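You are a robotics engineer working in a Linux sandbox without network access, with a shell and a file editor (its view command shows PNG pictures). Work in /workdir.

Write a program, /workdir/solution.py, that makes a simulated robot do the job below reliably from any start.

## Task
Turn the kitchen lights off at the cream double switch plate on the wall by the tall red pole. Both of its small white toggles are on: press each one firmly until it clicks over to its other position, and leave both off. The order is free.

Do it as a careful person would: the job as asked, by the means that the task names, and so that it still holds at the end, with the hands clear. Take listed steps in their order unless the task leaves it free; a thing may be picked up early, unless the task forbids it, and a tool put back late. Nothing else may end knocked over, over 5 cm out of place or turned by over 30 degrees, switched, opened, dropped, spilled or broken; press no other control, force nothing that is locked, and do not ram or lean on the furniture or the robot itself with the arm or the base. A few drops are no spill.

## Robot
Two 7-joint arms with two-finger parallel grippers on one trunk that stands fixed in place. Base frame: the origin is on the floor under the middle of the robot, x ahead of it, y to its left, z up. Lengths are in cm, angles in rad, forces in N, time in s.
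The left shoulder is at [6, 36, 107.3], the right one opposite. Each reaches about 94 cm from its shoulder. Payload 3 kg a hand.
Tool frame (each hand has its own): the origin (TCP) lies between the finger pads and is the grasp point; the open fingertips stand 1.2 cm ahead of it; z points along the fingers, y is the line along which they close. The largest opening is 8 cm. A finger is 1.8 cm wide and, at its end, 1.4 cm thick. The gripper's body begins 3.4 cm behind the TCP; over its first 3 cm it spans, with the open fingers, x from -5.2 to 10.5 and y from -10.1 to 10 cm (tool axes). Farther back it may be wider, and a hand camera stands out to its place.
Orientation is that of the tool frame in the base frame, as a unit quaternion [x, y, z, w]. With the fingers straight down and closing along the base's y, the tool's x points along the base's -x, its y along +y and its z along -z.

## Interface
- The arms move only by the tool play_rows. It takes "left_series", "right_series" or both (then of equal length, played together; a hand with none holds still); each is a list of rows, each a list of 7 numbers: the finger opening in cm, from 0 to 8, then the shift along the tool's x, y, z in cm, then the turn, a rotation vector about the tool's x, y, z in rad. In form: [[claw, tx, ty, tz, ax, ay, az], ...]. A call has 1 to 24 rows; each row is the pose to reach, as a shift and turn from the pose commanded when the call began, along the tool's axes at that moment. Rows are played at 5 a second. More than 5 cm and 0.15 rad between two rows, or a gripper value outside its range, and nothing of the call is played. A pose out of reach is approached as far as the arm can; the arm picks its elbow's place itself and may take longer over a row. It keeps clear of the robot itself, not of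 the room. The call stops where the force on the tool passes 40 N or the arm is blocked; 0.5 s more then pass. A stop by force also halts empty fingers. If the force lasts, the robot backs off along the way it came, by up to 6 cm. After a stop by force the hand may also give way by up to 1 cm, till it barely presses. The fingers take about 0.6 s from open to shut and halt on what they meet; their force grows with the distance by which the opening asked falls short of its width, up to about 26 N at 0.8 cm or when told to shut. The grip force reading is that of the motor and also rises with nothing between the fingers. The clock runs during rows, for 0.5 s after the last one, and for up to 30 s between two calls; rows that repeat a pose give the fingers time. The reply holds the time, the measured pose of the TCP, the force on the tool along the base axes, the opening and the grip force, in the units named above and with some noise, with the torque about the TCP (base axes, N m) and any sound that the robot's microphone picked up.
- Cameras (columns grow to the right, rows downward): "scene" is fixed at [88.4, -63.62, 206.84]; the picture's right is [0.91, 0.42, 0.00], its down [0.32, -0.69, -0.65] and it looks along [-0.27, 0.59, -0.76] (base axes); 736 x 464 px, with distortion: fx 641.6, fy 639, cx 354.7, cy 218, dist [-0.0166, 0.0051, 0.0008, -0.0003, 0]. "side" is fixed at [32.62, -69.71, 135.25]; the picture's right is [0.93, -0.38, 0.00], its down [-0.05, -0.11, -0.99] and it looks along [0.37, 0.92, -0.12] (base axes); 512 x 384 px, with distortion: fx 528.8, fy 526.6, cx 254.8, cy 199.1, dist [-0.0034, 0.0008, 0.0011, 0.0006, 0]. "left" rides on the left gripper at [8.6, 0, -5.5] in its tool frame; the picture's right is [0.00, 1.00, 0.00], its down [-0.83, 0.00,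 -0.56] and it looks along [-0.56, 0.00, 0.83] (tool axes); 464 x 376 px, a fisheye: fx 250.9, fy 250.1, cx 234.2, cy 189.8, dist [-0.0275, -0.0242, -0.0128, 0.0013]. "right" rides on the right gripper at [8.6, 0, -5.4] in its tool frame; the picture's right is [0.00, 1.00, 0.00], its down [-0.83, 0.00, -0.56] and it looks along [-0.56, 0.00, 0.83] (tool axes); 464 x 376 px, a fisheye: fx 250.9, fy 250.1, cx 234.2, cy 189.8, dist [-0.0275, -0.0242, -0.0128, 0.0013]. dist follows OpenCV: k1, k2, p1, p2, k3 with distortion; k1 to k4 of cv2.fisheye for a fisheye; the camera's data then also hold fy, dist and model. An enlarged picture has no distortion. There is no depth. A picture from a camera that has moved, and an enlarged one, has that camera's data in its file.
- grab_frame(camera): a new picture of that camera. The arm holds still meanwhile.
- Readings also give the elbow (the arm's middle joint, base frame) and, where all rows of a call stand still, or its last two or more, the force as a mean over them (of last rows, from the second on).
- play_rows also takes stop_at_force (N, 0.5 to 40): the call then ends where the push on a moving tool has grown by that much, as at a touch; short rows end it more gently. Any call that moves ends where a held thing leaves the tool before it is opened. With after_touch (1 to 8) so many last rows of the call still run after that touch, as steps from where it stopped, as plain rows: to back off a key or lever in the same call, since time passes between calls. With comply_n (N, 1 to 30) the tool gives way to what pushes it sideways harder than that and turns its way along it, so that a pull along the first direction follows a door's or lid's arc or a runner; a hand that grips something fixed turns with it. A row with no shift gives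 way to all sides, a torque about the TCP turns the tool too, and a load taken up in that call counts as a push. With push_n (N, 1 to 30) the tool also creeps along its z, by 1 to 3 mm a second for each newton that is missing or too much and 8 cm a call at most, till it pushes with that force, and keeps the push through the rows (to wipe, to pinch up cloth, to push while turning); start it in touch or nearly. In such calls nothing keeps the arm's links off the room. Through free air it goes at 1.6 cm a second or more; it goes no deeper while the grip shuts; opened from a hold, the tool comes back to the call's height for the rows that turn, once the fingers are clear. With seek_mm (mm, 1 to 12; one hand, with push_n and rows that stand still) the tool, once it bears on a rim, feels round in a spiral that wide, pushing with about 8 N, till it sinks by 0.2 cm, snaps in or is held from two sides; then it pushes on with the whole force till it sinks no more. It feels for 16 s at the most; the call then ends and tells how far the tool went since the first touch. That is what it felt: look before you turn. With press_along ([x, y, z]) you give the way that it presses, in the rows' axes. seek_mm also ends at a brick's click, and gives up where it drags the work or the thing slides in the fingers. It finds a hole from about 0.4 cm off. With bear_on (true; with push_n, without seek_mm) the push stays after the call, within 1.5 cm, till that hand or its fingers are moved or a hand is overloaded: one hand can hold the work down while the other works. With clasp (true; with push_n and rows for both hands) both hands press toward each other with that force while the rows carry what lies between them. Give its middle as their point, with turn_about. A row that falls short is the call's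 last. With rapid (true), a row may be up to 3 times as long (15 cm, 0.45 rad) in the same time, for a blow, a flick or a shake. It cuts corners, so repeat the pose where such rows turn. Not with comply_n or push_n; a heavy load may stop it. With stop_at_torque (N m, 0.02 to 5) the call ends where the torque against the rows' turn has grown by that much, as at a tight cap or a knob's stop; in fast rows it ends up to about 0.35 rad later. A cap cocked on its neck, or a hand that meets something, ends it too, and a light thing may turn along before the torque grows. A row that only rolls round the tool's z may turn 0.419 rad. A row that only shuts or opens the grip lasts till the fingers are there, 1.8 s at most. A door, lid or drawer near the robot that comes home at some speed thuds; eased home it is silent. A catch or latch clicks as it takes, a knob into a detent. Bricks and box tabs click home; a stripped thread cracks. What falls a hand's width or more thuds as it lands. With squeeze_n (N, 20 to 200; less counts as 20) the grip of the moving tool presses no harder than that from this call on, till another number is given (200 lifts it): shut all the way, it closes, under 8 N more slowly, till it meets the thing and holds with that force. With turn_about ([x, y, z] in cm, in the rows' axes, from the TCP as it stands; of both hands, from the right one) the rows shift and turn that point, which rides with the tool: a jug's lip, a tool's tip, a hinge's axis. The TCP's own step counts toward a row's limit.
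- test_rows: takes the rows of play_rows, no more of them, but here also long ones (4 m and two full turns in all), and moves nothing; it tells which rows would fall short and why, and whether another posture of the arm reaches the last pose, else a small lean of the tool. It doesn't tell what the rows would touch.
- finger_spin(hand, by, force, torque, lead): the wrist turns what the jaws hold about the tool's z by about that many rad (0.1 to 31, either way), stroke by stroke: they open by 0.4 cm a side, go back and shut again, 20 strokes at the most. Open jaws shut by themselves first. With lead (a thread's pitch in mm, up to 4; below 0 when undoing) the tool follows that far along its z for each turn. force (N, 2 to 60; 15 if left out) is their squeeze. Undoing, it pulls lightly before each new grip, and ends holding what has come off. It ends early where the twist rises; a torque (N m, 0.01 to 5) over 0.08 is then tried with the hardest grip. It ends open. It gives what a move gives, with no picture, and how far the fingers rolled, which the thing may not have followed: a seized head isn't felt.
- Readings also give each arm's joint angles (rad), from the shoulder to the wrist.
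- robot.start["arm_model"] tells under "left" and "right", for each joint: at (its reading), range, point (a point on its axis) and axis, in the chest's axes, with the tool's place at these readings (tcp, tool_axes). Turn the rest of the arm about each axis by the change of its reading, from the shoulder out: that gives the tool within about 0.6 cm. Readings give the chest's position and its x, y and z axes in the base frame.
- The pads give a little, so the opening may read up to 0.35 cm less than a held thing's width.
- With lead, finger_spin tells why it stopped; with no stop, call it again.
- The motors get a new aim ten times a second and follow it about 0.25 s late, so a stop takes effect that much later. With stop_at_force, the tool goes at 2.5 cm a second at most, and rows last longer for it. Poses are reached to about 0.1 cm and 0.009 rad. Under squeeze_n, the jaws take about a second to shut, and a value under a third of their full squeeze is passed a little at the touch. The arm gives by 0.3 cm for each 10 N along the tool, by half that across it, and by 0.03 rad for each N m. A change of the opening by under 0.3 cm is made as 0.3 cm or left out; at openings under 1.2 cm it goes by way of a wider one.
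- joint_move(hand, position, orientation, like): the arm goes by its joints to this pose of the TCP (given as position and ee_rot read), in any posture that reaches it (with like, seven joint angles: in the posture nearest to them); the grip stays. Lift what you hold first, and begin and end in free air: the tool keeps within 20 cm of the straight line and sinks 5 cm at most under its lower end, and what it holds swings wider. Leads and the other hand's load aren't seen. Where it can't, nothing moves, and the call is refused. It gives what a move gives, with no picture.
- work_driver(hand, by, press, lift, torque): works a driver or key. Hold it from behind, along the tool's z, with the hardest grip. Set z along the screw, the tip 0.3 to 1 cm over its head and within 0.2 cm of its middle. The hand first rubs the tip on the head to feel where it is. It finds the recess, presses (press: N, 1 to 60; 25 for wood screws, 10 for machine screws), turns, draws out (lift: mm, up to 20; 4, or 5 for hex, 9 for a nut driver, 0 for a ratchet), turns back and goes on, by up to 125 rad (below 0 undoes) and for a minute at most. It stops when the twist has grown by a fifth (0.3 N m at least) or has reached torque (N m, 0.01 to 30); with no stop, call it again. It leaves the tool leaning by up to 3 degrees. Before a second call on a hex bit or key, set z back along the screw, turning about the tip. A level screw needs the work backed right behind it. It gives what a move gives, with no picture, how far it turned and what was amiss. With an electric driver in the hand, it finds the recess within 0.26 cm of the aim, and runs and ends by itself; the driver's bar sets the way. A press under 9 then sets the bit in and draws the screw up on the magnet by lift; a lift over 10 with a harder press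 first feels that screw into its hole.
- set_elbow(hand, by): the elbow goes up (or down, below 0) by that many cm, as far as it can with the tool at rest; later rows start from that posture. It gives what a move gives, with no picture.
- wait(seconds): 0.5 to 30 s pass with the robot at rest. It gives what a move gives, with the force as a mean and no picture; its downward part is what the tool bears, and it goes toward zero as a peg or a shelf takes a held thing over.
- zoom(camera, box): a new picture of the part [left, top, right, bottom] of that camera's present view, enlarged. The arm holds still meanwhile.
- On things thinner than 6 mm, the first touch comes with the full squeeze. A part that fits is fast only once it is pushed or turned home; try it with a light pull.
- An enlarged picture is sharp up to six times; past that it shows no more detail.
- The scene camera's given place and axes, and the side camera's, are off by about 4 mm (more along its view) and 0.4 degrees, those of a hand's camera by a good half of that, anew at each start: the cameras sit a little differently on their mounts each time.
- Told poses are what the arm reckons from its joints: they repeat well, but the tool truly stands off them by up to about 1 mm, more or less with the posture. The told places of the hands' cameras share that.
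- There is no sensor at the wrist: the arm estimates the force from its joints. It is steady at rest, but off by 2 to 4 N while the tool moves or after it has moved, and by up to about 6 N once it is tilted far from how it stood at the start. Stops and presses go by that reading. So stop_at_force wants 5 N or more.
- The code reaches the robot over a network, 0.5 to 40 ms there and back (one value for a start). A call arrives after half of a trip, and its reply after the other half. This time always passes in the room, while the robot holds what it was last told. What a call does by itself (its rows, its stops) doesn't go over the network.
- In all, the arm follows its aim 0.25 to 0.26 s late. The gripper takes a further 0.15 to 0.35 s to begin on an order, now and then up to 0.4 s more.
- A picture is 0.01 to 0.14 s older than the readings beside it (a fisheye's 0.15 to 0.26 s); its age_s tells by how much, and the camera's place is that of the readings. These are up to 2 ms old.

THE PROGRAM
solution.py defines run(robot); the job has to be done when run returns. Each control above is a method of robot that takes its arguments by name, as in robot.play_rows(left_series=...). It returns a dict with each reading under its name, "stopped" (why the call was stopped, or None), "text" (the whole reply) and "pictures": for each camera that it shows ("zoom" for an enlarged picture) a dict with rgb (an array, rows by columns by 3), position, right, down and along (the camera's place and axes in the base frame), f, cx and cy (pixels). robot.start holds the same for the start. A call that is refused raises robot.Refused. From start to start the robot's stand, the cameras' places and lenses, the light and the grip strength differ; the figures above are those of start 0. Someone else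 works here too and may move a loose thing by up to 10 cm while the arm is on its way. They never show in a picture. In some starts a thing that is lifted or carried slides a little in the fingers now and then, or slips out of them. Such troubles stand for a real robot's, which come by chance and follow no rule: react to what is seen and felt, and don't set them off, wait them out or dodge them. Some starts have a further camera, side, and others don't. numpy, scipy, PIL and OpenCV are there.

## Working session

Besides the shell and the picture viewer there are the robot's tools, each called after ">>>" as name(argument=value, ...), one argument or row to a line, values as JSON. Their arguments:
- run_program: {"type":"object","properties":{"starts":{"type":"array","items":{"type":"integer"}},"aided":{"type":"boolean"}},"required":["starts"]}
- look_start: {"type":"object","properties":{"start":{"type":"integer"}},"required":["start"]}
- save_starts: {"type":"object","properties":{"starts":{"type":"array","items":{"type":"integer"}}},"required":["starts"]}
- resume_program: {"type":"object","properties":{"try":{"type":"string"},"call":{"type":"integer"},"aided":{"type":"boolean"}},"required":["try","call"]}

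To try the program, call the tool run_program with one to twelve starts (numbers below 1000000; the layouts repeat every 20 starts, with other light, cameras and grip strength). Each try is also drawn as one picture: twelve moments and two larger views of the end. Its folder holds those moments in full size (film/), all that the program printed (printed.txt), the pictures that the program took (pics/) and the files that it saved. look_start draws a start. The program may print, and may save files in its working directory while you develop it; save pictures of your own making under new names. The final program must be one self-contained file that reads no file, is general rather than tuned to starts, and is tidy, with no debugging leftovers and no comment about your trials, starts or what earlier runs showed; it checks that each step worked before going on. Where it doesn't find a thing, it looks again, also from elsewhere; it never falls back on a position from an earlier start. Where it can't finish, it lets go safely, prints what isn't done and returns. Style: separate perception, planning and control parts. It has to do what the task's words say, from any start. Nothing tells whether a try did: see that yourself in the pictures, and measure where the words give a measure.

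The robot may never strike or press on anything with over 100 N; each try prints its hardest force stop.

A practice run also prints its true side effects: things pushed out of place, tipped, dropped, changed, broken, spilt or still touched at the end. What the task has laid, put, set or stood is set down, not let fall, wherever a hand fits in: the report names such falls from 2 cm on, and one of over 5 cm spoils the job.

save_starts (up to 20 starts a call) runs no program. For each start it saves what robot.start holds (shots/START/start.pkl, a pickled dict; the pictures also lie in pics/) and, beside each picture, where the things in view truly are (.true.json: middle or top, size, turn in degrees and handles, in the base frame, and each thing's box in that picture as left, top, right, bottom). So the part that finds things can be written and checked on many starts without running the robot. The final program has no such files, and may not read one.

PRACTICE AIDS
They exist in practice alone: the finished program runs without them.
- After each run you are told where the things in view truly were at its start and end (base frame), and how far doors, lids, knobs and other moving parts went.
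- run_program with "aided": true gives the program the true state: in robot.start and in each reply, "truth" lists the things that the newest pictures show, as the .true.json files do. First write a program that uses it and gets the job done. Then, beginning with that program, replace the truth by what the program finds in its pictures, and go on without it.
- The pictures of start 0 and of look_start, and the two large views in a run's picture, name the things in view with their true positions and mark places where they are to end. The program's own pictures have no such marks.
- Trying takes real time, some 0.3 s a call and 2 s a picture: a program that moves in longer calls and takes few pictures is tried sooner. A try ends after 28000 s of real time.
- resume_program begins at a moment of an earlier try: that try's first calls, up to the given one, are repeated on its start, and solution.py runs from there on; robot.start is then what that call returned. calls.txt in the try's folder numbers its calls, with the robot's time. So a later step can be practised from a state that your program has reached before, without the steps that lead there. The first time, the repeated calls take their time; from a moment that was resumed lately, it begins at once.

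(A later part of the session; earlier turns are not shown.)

View /workdir/runs/013_start82111/film.png

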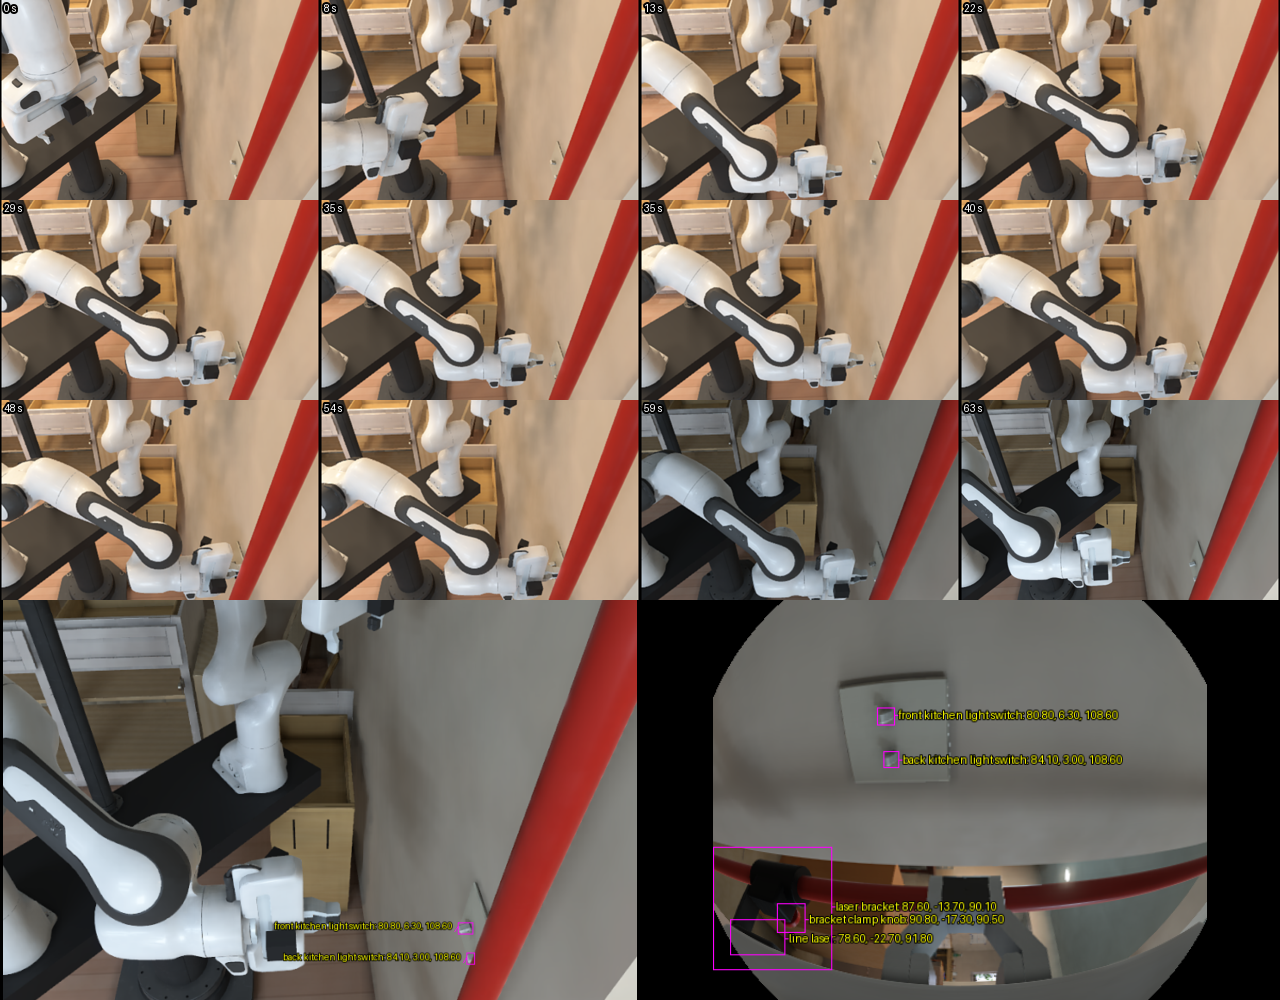

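>>> run_program(
  starts=[83212,84313,85414,86515,87616,88717,89818,90919,91002,92103,93211,94316],
)

```text
start 83212: the program ran to its end; ended at 61 s after 51 calls; force stops 0; side effects: none; picture: runs/014_start83212/film.png
truly, at the start (base frame, cm): front kitchen light switch middle [77.3, 9.8, 109.4], turned to 25.0 degrees (shut -25.0, open 25.0); back kitchen light switch middle [80.5, 6.6, 109.4], turned to 25.0 degrees (shut -25.0, open 25.0)
truly, at the end (base frame, cm): front kitchen light switch middle [77.3, 9.8, 108.6], turned to -24.9 degrees (shut -25.0, open 25.0); back kitchen light switch middle [80.5, 6.6, 108.6], turned to -25.0 degrees (shut -25.0, open 25.0); line laser middle [75.0, -19.2, 91.8], turned to 0.0 degrees (shut -80.0, open 60.0); laser bracket middle [84.1, -10.1, 90.1], slid to -0.0 (shut -20.0, open 79.0); bracket clamp knob middle [87.3, -13.7, 90.5], turned to -0.0 degrees (shut 0.0, open 120.0)
truly, parts that move: front kitchen light switch turns from -25 (shut) to 25 (open) degrees: 25 at the start, -24.9 to 25 on the way, -24.9 at the end; back kitchen light switch turns from -25 (shut) to 25 (open) degrees: 25 at the start, -25 to 25 on the way, -25 at the end; line laser turns from -80 (shut) to 60 (open) degrees: 0 at the start, 0 to 0 on the way, 0 at the end; laser bracket slides from -200 (shut) to 790 (open) mm: -0 at the start, -0 to -0 on the way, -0 at the end; bracket clamp knob turns from 0 (shut) to 120 (open) degrees: -0 at the start, -0 to -0 on the way, -0 at the end
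The left toggle clicked and is seen off.
The right toggle clicked and is seen off.
Done: both toggles are off.

start 84313: the program ran to its end; ended at 62 s after 48 calls; force stops 0; side effects: none; picture: runs/014_start84313/film.png
truly, at the start (base frame, cm): front kitchen light switch middle [84.3, 2.7, 109.4], turned to 25.0 degrees (shut -25.0, open 25.0); back kitchen light switch middle [87.6, -0.5, 109.4], turned to 25.0 degrees (shut -25.0, open 25.0); laser switch middle [82.6, -25.8, 97.2], turned to -25.0 degrees (shut -25.0, open 25.0)
truly, at the end (base frame, cm): front kitchen light switch middle [84.3, 2.7, 108.6], turned to -24.9 degrees (shut -25.0, open 25.0); back kitchen light switch middle [87.6, -0.5, 108.6], turned to -25.0 degrees (shut -25.0, open 25.0); laser switch middle [82.6, -25.8, 97.2], turned to -25.0 degrees (shut -25.0, open 25.0); line laser middle [82.1, -26.3, 91.8], turned to 0.0 degrees (shut -80.0, open 60.0); laser bracket middle [91.1, -17.2, 90.1], slid to -0.0 (shut -20.0, open 79.0); bracket clamp knob middle [94.3, -20.8, 90.5], turned to -0.0 degrees (shut 0.0, open 120.0)
truly, parts that move: front kitchen light switch turns from -25 (shut) to 25 (open) degrees: 25 at the start, -24.9 to 25 on the way, -24.9 at the end; back kitchen light switch turns from -25 (shut) to 25 (open) degrees: 25 at the start, -25 to 25 on the way, -25 at the end; laser switch turns from -25 (shut) to 25 (open) degrees: -25 at the start, -25 to -25 on the way, -25 at the end; line laser turns from -80 (shut) to 60 (open) degrees: 0 at the start, 0 to 0 on the way, 0 at the end; laser bracket slides from -200 (shut) to 790 (open) mm: -0 at the start, -0 to -0 on the way, -0 at the end; bracket clamp knob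 turns from 0 (shut) to 120 (open) degrees: -0 at the start, -0 to -0 on the way, -0 at the end
The left toggle clicked and is seen off.
The right toggle clicked and is seen off.
Done: both toggles are off.

start 85414: the program ran to its end; ended at 59 s after 49 calls; force stops 0; side effects: none; picture: runs/014_start85414/film.png
truly, at the start (base frame, cm): front kitchen light switch middle [80.8, 6.3, 109.4], turned to 25.0 degrees (shut -25.0, open 25.0); back kitchen light switch middle [84.1, 3.0, 109.4], turned to 25.0 degrees (shut -25.0, open 25.0)
truly, at the end (base frame, cm): front kitchen light switch middle [80.8, 6.3, 108.6], turned to -25.0 degrees (shut -25.0, open 25.0); back kitchen light switch middle [84.1, 3.0, 108.6], turned to -24.9 degrees (shut -25.0, open 25.0); line laser middle [78.6, -22.7, 91.8], turned to 0.0 degrees (shut -80.0, open 60.0); laser bracket middle [87.6, -13.7, 90.1], slid to -0.0 (shut -20.0, open 79.0); bracket clamp knob middle [90.8, -17.3, 90.5], turned to -0.0 degrees (shut 0.0, open 120.0)
truly, parts that move: front kitchen light switch turns from -25 (shut) to 25 (open) degrees: 25 at the start, -25 to 25 on the way, -25 at the end; back kitchen light switch turns from -25 (shut) to 25 (open) degrees: 25 at the start, -24.9 to 25 on the way, -24.9 at the end; line laser turns from -80 (shut) to 60 (open) degrees: 0 at the start, 0 to 0 on the way, 0 at the end; laser bracket slides from -200 (shut) to 790 (open) mm: -0 at the start, -0 to -0 on the way, -0 at the end; bracket clamp knob turns from 0 (shut) to 120 (open) degrees: -0 at the start, -0 to -0 on the way, -0 at the end
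The left toggle clicked and is seen off.
The right toggle clicked and is seen off.
Done: both toggles are off.

start 86515: the program ran to its end; ended at 67 s after 53 calls; force stops 0; side effects: none; picture: runs/014_start86515/film.png
truly, at the start (base frame, cm): front kitchen light switch middle [80.8, 6.3, 109.4], turned to 25.0 degrees (shut -25.0, open 25.0); back kitchen light switch middle [84.1, 3.0, 109.4], turned to 25.0 degrees (shut -25.0, open 25.0)
truly, at the end (base frame, cm): front kitchen light switch middle [80.8, 6.3, 108.6], turned to -25.0 degrees (shut -25.0, open 25.0); back kitchen light switch middle [84.1, 3.0, 108.6], turned to -25.0 degrees (shut -25.0, open 25.0); line laser middle [78.6, -22.7, 91.8], turned to 0.0 degrees (shut -80.0, open 60.0); laser bracket middle [87.6, -13.7, 90.1], slid to -0.0 (shut -20.0, open 79.0); bracket clamp knob middle [90.8, -17.3, 90.5], turned to -0.0 degrees (shut 0.0, open 120.0)
truly, parts that move: front kitchen light switch turns from -25 (shut) to 25 (open) degrees: 25 at the start, -25 to 25 on the way, -25 at the end; back kitchen light switch turns from -25 (shut) to 25 (open) degrees: 25 at the start, -25 to 25 on the way, -25 at the end; laser switch turns from -25 (shut) to 25 (open) degrees: -25 at the start, -25 to -25 on the way, -25 at the end; line laser turns from -80 (shut) to 60 (open) degrees: 0 at the start, 0 to 0 on the way, 0 at the end; laser bracket slides from -200 (shut) to 790 (open) mm: -0 at the start, -0 to -0 on the way, -0 at the end; bracket clamp knob turns from 0 (shut) to 120 (open) degrees: -0 at the start, -0 to -0 on the way, -0 at the end
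The left toggle clicked and is seen off.
The right toggle clicked and is seen off.
Done: both toggles are off.

start 87616: the program ran to its end; ended at 60 s after 50 calls; force stops 0; side effects: none; picture: runs/014_start87616/film.png
truly, at the start (base frame, cm): front kitchen light switch middle [80.8, 6.3, 109.4], turned to 25.0 degrees (shut -25.0, open 25.0); back kitchen light switch middle [84.1, 3.0, 109.4], turned to 25.0 degrees (shut -25.0, open 25.0)
truly, at the end (base frame, cm): front kitchen light switch middle [80.8, 6.3, 108.6], turned to -25.0 degrees (shut -25.0, open 25.0); back kitchen light switch middle [84.1, 3.0, 108.6], turned to -25.0 degrees (shut -25.0, open 25.0); line laser middle [78.6, -22.7, 91.8], turned to 0.0 degrees (shut -80.0, open 60.0); laser bracket middle [87.6, -13.7, 90.1], slid to -0.0 (shut -20.0, open 79.0); bracket clamp knob middle [90.8, -17.3, 90.5], turned to -0.0 degrees (shut 0.0, open 120.0)
truly, parts that move: front kitchen light switch turns from -25 (shut) to 25 (open) degrees: 25 at the start, -25 to 25 on the way, -25 at the end; back kitchen light switch turns from -25 (shut) to 25 (open) degrees: 25 at the start, -25 to 25 on the way, -25 at the end; line laser turns from -80 (shut) to 60 (open) degrees: 0 at the start, 0 to 0 on the way, 0 at the end; laser bracket slides from -200 (shut) to 790 (open) mm: -0 at the start, -0 to -0 on the way, -0 at the end; bracket clamp knob turns from 0 (shut) to 120 (open) degrees: -0 at the start, -0 to -0 on the way, -0 at the end
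The left toggle clicked and is seen off.
The right toggle clicked and is seen off.
Done: both toggles are off.

start 88717: the program ran to its end; ended at 59 s after 48 calls; force stops 0; side effects: none; picture: runs/014_start88717/film.png
truly, at the start (base frame, cm): front kitchen light switch middle [80.8, 6.3, 109.4], turned to 25.0 degrees (shut -25.0, open 25.0); back kitchen light switch middle [84.1, 3.0, 109.4], turned to 25.0 degrees (shut -25.0, open 25.0)
truly, at the end (base frame, cm): front kitchen light switch middle [80.8, 6.3, 108.6], turned to -24.9 degrees (shut -25.0, open 25.0); back kitchen light switch middle [84.1, 3.0, 108.6], turned to -24.9 degrees (shut -25.0, open 25.0); laser switch middle [79.0, -22.2, 97.2], turned to -25.0 degrees (shut -25.0, open 25.0); line laser middle [78.6, -22.7, 91.8], turned to 0.0 degrees (shut -80.0, open 60.0); laser bracket middle [87.6, -13.7, 90.1], slid to -0.0 (shut -20.0, open 79.0); bracket clamp knob middle [90.8, -17.3, 90.5], turned to -0.0 degrees (shut 0.0, open 120.0)
truly, parts that move: front kitchen light switch turns from -25 (shut) to 25 (open) degrees: 25 at the start, -24.9 to 25 on the way, -24.9 at the end; back kitchen light switch turns from -25 (shut) to 25 (open) degrees: 25 at the start, -24.9 to 25 on the way, -24.9 at the end; laser switch turns from -25 (shut) to 25 (open) degrees: -25 at the start, -25 to -25 on the way, -25 at the end; line laser turns from -80 (shut) to 60 (open) degrees: 0 at the start, 0 to 0 on the way, 0 at the end; laser bracket slides from -200 (shut) to 790 (open) mm: -0 at the start, -0 to -0 on the way, -0 at the end; bracket clamp knob turns from 0 (shut) to 120 (open) degrees: -0 at the start, -0 to -0 on the way, -0 at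 the end
The left toggle clicked and is seen off.
The right toggle clicked and is seen off.
Done: both toggles are off.

start 89818: the program ran to its end; ended at 65 s after 52 calls; force stops 0; side effects: none; picture: runs/014_start89818/film.png
truly, at the start (base frame, cm): front kitchen light switch middle [80.8, 6.3, 109.4], turned to 25.0 degrees (shut -25.0, open 25.0); back kitchen light switch middle [84.1, 3.0, 109.4], turned to 25.0 degrees (shut -25.0, open 25.0)
truly, at the end (base frame, cm): front kitchen light switch middle [80.8, 6.3, 108.6], turned to -25.0 degrees (shut -25.0, open 25.0); back kitchen light switch middle [84.1, 3.0, 108.6], turned to -25.0 degrees (shut -25.0, open 25.0); laser switch middle [79.0, -22.2, 97.2], turned to -25.0 degrees (shut -25.0, open 25.0); line laser middle [78.6, -22.7, 91.8], turned to 0.0 degrees (shut -80.0, open 60.0); laser bracket middle [87.6, -13.7, 90.1], slid to -0.0 (shut -20.0, open 79.0); bracket clamp knob middle [90.8, -17.3, 90.5], turned to -0.0 degrees (shut 0.0, open 120.0)
truly, parts that move: front kitchen light switch turns from -25 (shut) to 25 (open) degrees: 25 at the start, -25 to 25 on the way, -25 at the end; back kitchen light switch turns from -25 (shut) to 25 (open) degrees: 25 at the start, -25 to 25 on the way, -25 at the end; laser switch turns from -25 (shut) to 25 (open) degrees: -25 at the start, -25 to -25 on the way, -25 at the end; line laser turns from -80 (shut) to 60 (open) degrees: 0 at the start, 0 to 0 on the way, 0 at the end; laser bracket slides from -200 (shut) to 790 (open) mm: -0 at the start, -0 to -0 on the way, -0 at the end; bracket clamp knob turns from 0 (shut) to 120 (open) degrees: -0 at the start, -0 to -0 on the way, -0 at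 the end
The left toggle clicked and is seen off.
The right toggle clicked and is seen off.
Done: both toggles are off.

start 90919: the program ran to its end; ended at 61 s after 48 calls; force stops 0; side effects: none; picture: runs/014_start90919/film.png
truly, at the start (base frame, cm): front kitchen light switch middle [80.8, 6.3, 109.4], turned to 25.0 degrees (shut -25.0, open 25.0); back kitchen light switch middle [84.1, 3.0, 109.4], turned to 25.0 degrees (shut -25.0, open 25.0); line laser middle [78.6, -22.7, 91.8], turned to 0.0 degrees (shut -80.0, open 60.0)
truly, at the end (base frame, cm): front kitchen light switch middle [80.8, 6.3, 108.6], turned to -25.0 degrees (shut -25.0, open 25.0); back kitchen light switch middle [84.1, 3.0, 108.6], turned to -25.0 degrees (shut -25.0, open 25.0); line laser middle [78.6, -22.7, 91.8], turned to 0.0 degrees (shut -80.0, open 60.0); laser bracket middle [87.6, -13.7, 90.1], slid to -0.0 (shut -20.0, open 79.0); bracket clamp knob middle [90.8, -17.3, 90.5], turned to -0.0 degrees (shut 0.0, open 120.0)
truly, parts that move: front kitchen light switch turns from -25 (shut) to 25 (open) degrees: 25 at the start, -25 to 25 on the way, -25 at the end; back kitchen light switch turns from -25 (shut) to 25 (open) degrees: 25 at the start, -25 to 25 on the way, -25 at the end; line laser turns from -80 (shut) to 60 (open) degrees: 0 at the start, 0 to 0 on the way, 0 at the end; laser switch turns from -25 (shut) to 25 (open) degrees: -25 at the start, -25 to -25 on the way, -25 at the end; laser bracket slides from -200 (shut) to 790 (open) mm: -0 at the start, -0 to -0 on the way, -0 at the end; bracket clamp knob turns from 0 (shut) to 120 (open) degrees: -0 at the start, -0 to -0 on the way, -0 at the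 end
The left toggle clicked and is seen off.
The right toggle clicked and is seen off.
Done: both toggles are off.

start 91002: the program ran to its end; ended at 64 s after 54 calls; force stops 0; side effects: none; picture: runs/014_start91002/film.png
truly, at the start (base frame, cm): front kitchen light switch middle [84.3, 2.7, 109.4], turned to 25.0 degrees (shut -25.0, open 25.0); back kitchen light switch middle [87.6, -0.5, 109.4], turned to 25.0 degrees (shut -25.0, open 25.0)
truly, at the end (base frame, cm): front kitchen light switch middle [84.3, 2.7, 108.6], turned to -25.0 degrees (shut -25.0, open 25.0); back kitchen light switch middle [87.6, -0.5, 108.6], turned to -25.0 degrees (shut -25.0, open 25.0); laser switch middle [82.6, -25.8, 97.2], turned to -25.0 degrees (shut -25.0, open 25.0); line laser middle [82.1, -26.2, 91.8], turned to 0.0 degrees (shut -80.0, open 60.0); laser bracket middle [91.1, -17.2, 90.1], slid to -0.0 (shut -20.0, open 79.0); bracket clamp knob middle [94.3, -20.8, 90.5], turned to -0.0 degrees (shut 0.0, open 120.0)
truly, parts that move: front kitchen light switch turns from -25 (shut) to 25 (open) degrees: 25 at the start, -25 to 25 on the way, -25 at the end; back kitchen light switch turns from -25 (shut) to 25 (open) degrees: 25 at the start, -25 to 25 on the way, -25 at the end; laser switch turns from -25 (shut) to 25 (open) degrees: -25 at the start, -25 to -25 on the way, -25 at the end; line laser turns from -80 (shut) to 60 (open) degrees: 0 at the start, 0 to 0 on the way, 0 at the end; laser bracket slides from -200 (shut) to 790 (open) mm: -0 at the start, -0 to -0 on the way, -0 at the end; bracket clamp knob turns from 0 (shut) to 120 (open) degrees: -0 at the start, -0 to -0 on the way, -0 at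 the end
The left toggle clicked and is seen off.
The right toggle clicked and is seen off.
Done: both toggles are off.

start 92103: the program ran to its end; ended at 61 s after 50 calls; force stops 0; side effects: none; picture: runs/014_start92103/film.png
truly, at the start (base frame, cm): front kitchen light switch middle [80.8, 6.3, 109.4], turned to 25.0 degrees (shut -25.0, open 25.0); back kitchen light switch middle [84.1, 3.0, 109.4], turned to 25.0 degrees (shut -25.0, open 25.0)
truly, at the end (base frame, cm): front kitchen light switch middle [80.8, 6.3, 108.6], turned to -25.0 degrees (shut -25.0, open 25.0); back kitchen light switch middle [84.1, 3.0, 108.6], turned to -25.0 degrees (shut -25.0, open 25.0); laser switch middle [79.0, -22.2, 97.2], turned to -25.0 degrees (shut -25.0, open 25.0); line laser middle [78.6, -22.7, 91.8], turned to 0.0 degrees (shut -80.0, open 60.0); laser bracket middle [87.6, -13.7, 90.1], slid to -0.0 (shut -20.0, open 79.0); bracket clamp knob middle [90.8, -17.3, 90.5], turned to -0.0 degrees (shut 0.0, open 120.0)
truly, parts that move: front kitchen light switch turns from -25 (shut) to 25 (open) degrees: 25 at the start, -25 to 25 on the way, -25 at the end; back kitchen light switch turns from -25 (shut) to 25 (open) degrees: 25 at the start, -25 to 25 on the way, -25 at the end; laser switch turns from -25 (shut) to 25 (open) degrees: -25 at the start, -25 to -25 on the way, -25 at the end; line laser turns from -80 (shut) to 60 (open) degrees: 0 at the start, 0 to 0 on the way, 0 at the end; laser bracket slides from -200 (shut) to 790 (open) mm: -0 at the start, -0 to -0 on the way, -0 at the end; bracket clamp knob turns from 0 (shut) to 120 (open) degrees: -0 at the start, -0 to -0 on the way, -0 at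 the end
The left toggle clicked and is seen off.
The right toggle clicked and is seen off.
Done: both toggles are off.

start 93211: the program ran to its end; ended at 58 s after 49 calls; force stops 0; side effects: none; picture: runs/014_start93211/film.png
truly, at the start (base frame, cm): front kitchen light switch middle [80.8, 6.3, 109.4], turned to 25.0 degrees (shut -25.0, open 25.0); back kitchen light switch middle [84.1, 3.0, 109.4], turned to 25.0 degrees (shut -25.0, open 25.0)
truly, at the end (base frame, cm): front kitchen light switch middle [80.8, 6.3, 108.6], turned to -25.0 degrees (shut -25.0, open 25.0); back kitchen light switch middle [84.1, 3.0, 108.6], turned to -25.0 degrees (shut -25.0, open 25.0); line laser middle [78.6, -22.7, 91.8], turned to 0.0 degrees (shut -80.0, open 60.0); laser bracket middle [87.6, -13.7, 90.1], slid to -0.0 (shut -20.0, open 79.0); bracket clamp knob middle [90.8, -17.3, 90.5], turned to -0.0 degrees (shut 0.0, open 120.0)
truly, parts that move: front kitchen light switch turns from -25 (shut) to 25 (open) degrees: 25 at the start, -25 to 25 on the way, -25 at the end; back kitchen light switch turns from -25 (shut) to 25 (open) degrees: 25 at the start, -25 to 25 on the way, -25 at the end; line laser turns from -80 (shut) to 60 (open) degrees: 0 at the start, 0 to 0 on the way, 0 at the end; laser bracket slides from -200 (shut) to 790 (open) mm: -0 at the start, -0 to -0 on the way, -0 at the end; bracket clamp knob turns from 0 (shut) to 120 (open) degrees: -0 at the start, -0 to -0 on the way, -0 at the end
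The left toggle clicked and is seen off.
The right toggle clicked and is seen off.
Done: both toggles are off.

start 94316: the program ran to its end; ended at 66 s after 53 calls; force stops 0; side effects: none; picture: runs/014_start94316/film.png
truly, at the start (base frame, cm): front kitchen light switch middle [80.8, 6.3, 109.4], turned to 25.0 degrees (shut -25.0, open 25.0); back kitchen light switch middle [84.1, 3.0, 109.4], turned to 25.0 degrees (shut -25.0, open 25.0); laser switch middle [79.0, -22.2, 97.2], turned to -25.0 degrees (shut -25.0, open 25.0)
truly, at the end (base frame, cm): front kitchen light switch middle [80.8, 6.3, 108.6], turned to -25.0 degrees (shut -25.0, open 25.0); back kitchen light switch middle [84.1, 3.0, 108.6], turned to -25.0 degrees (shut -25.0, open 25.0); laser switch middle [79.0, -22.2, 97.2], turned to -25.0 degrees (shut -25.0, open 25.0); line laser middle [78.6, -22.7, 91.8], turned to 0.0 degrees (shut -80.0, open 60.0); laser bracket middle [87.6, -13.7, 90.1], slid to -0.0 (shut -20.0, open 79.0); bracket clamp knob middle [90.8, -17.3, 90.5], turned to -0.0 degrees (shut 0.0, open 120.0)
truly, parts that move: front kitchen light switch turns from -25 (shut) to 25 (open) degrees: 25 at the start, -25 to 25 on the way, -25 at the end; back kitchen light switch turns from -25 (shut) to 25 (open) degrees: 25 at the start, -25 to 25 on the way, -25 at the end; laser switch turns from -25 (shut) to 25 (open) degrees: -25 at the start, -25 to -25 on the way, -25 at the end; line laser turns from -80 (shut) to 60 (open) degrees: 0 at the start, 0 to 0 on the way, 0 at the end; laser bracket slides from -200 (shut) to 790 (open) mm: -0 at the start, -0 to -0 on the way, -0 at the end; bracket clamp knob turns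 from 0 (shut) to 120 (open) degrees: -0 at the start, -0 to -0 on the way, -0 at the end
The left toggle clicked and is seen off.
The right toggle clicked and is seen off.
Done: both toggles are off.
```

View /workdir/runs/014_start84313/film.png

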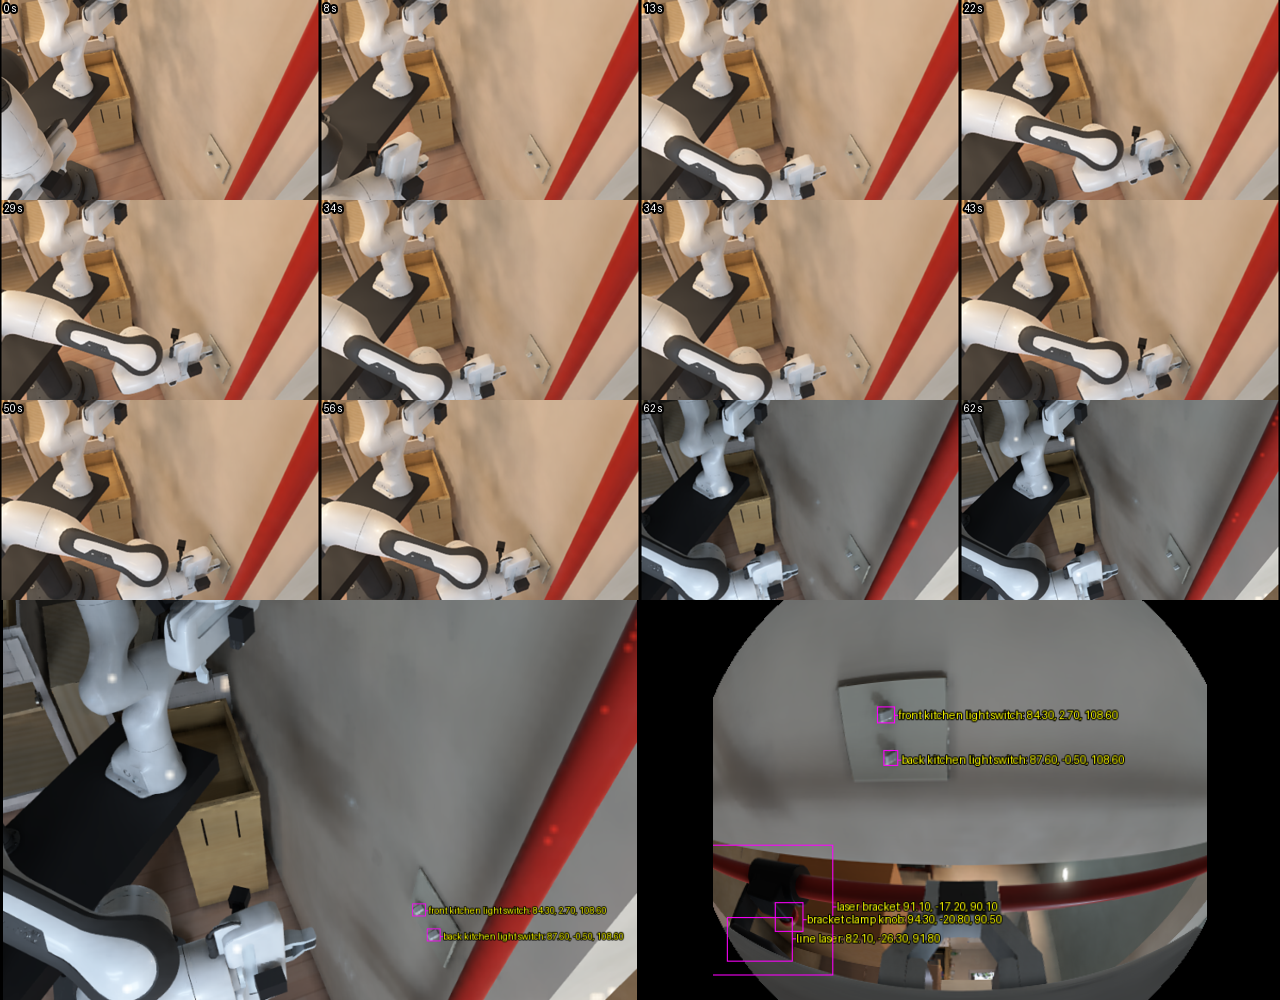

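```bash
cd /workdir && cmp solution.py dev/clean.py && echo unchanged
```

```text
unchanged
```

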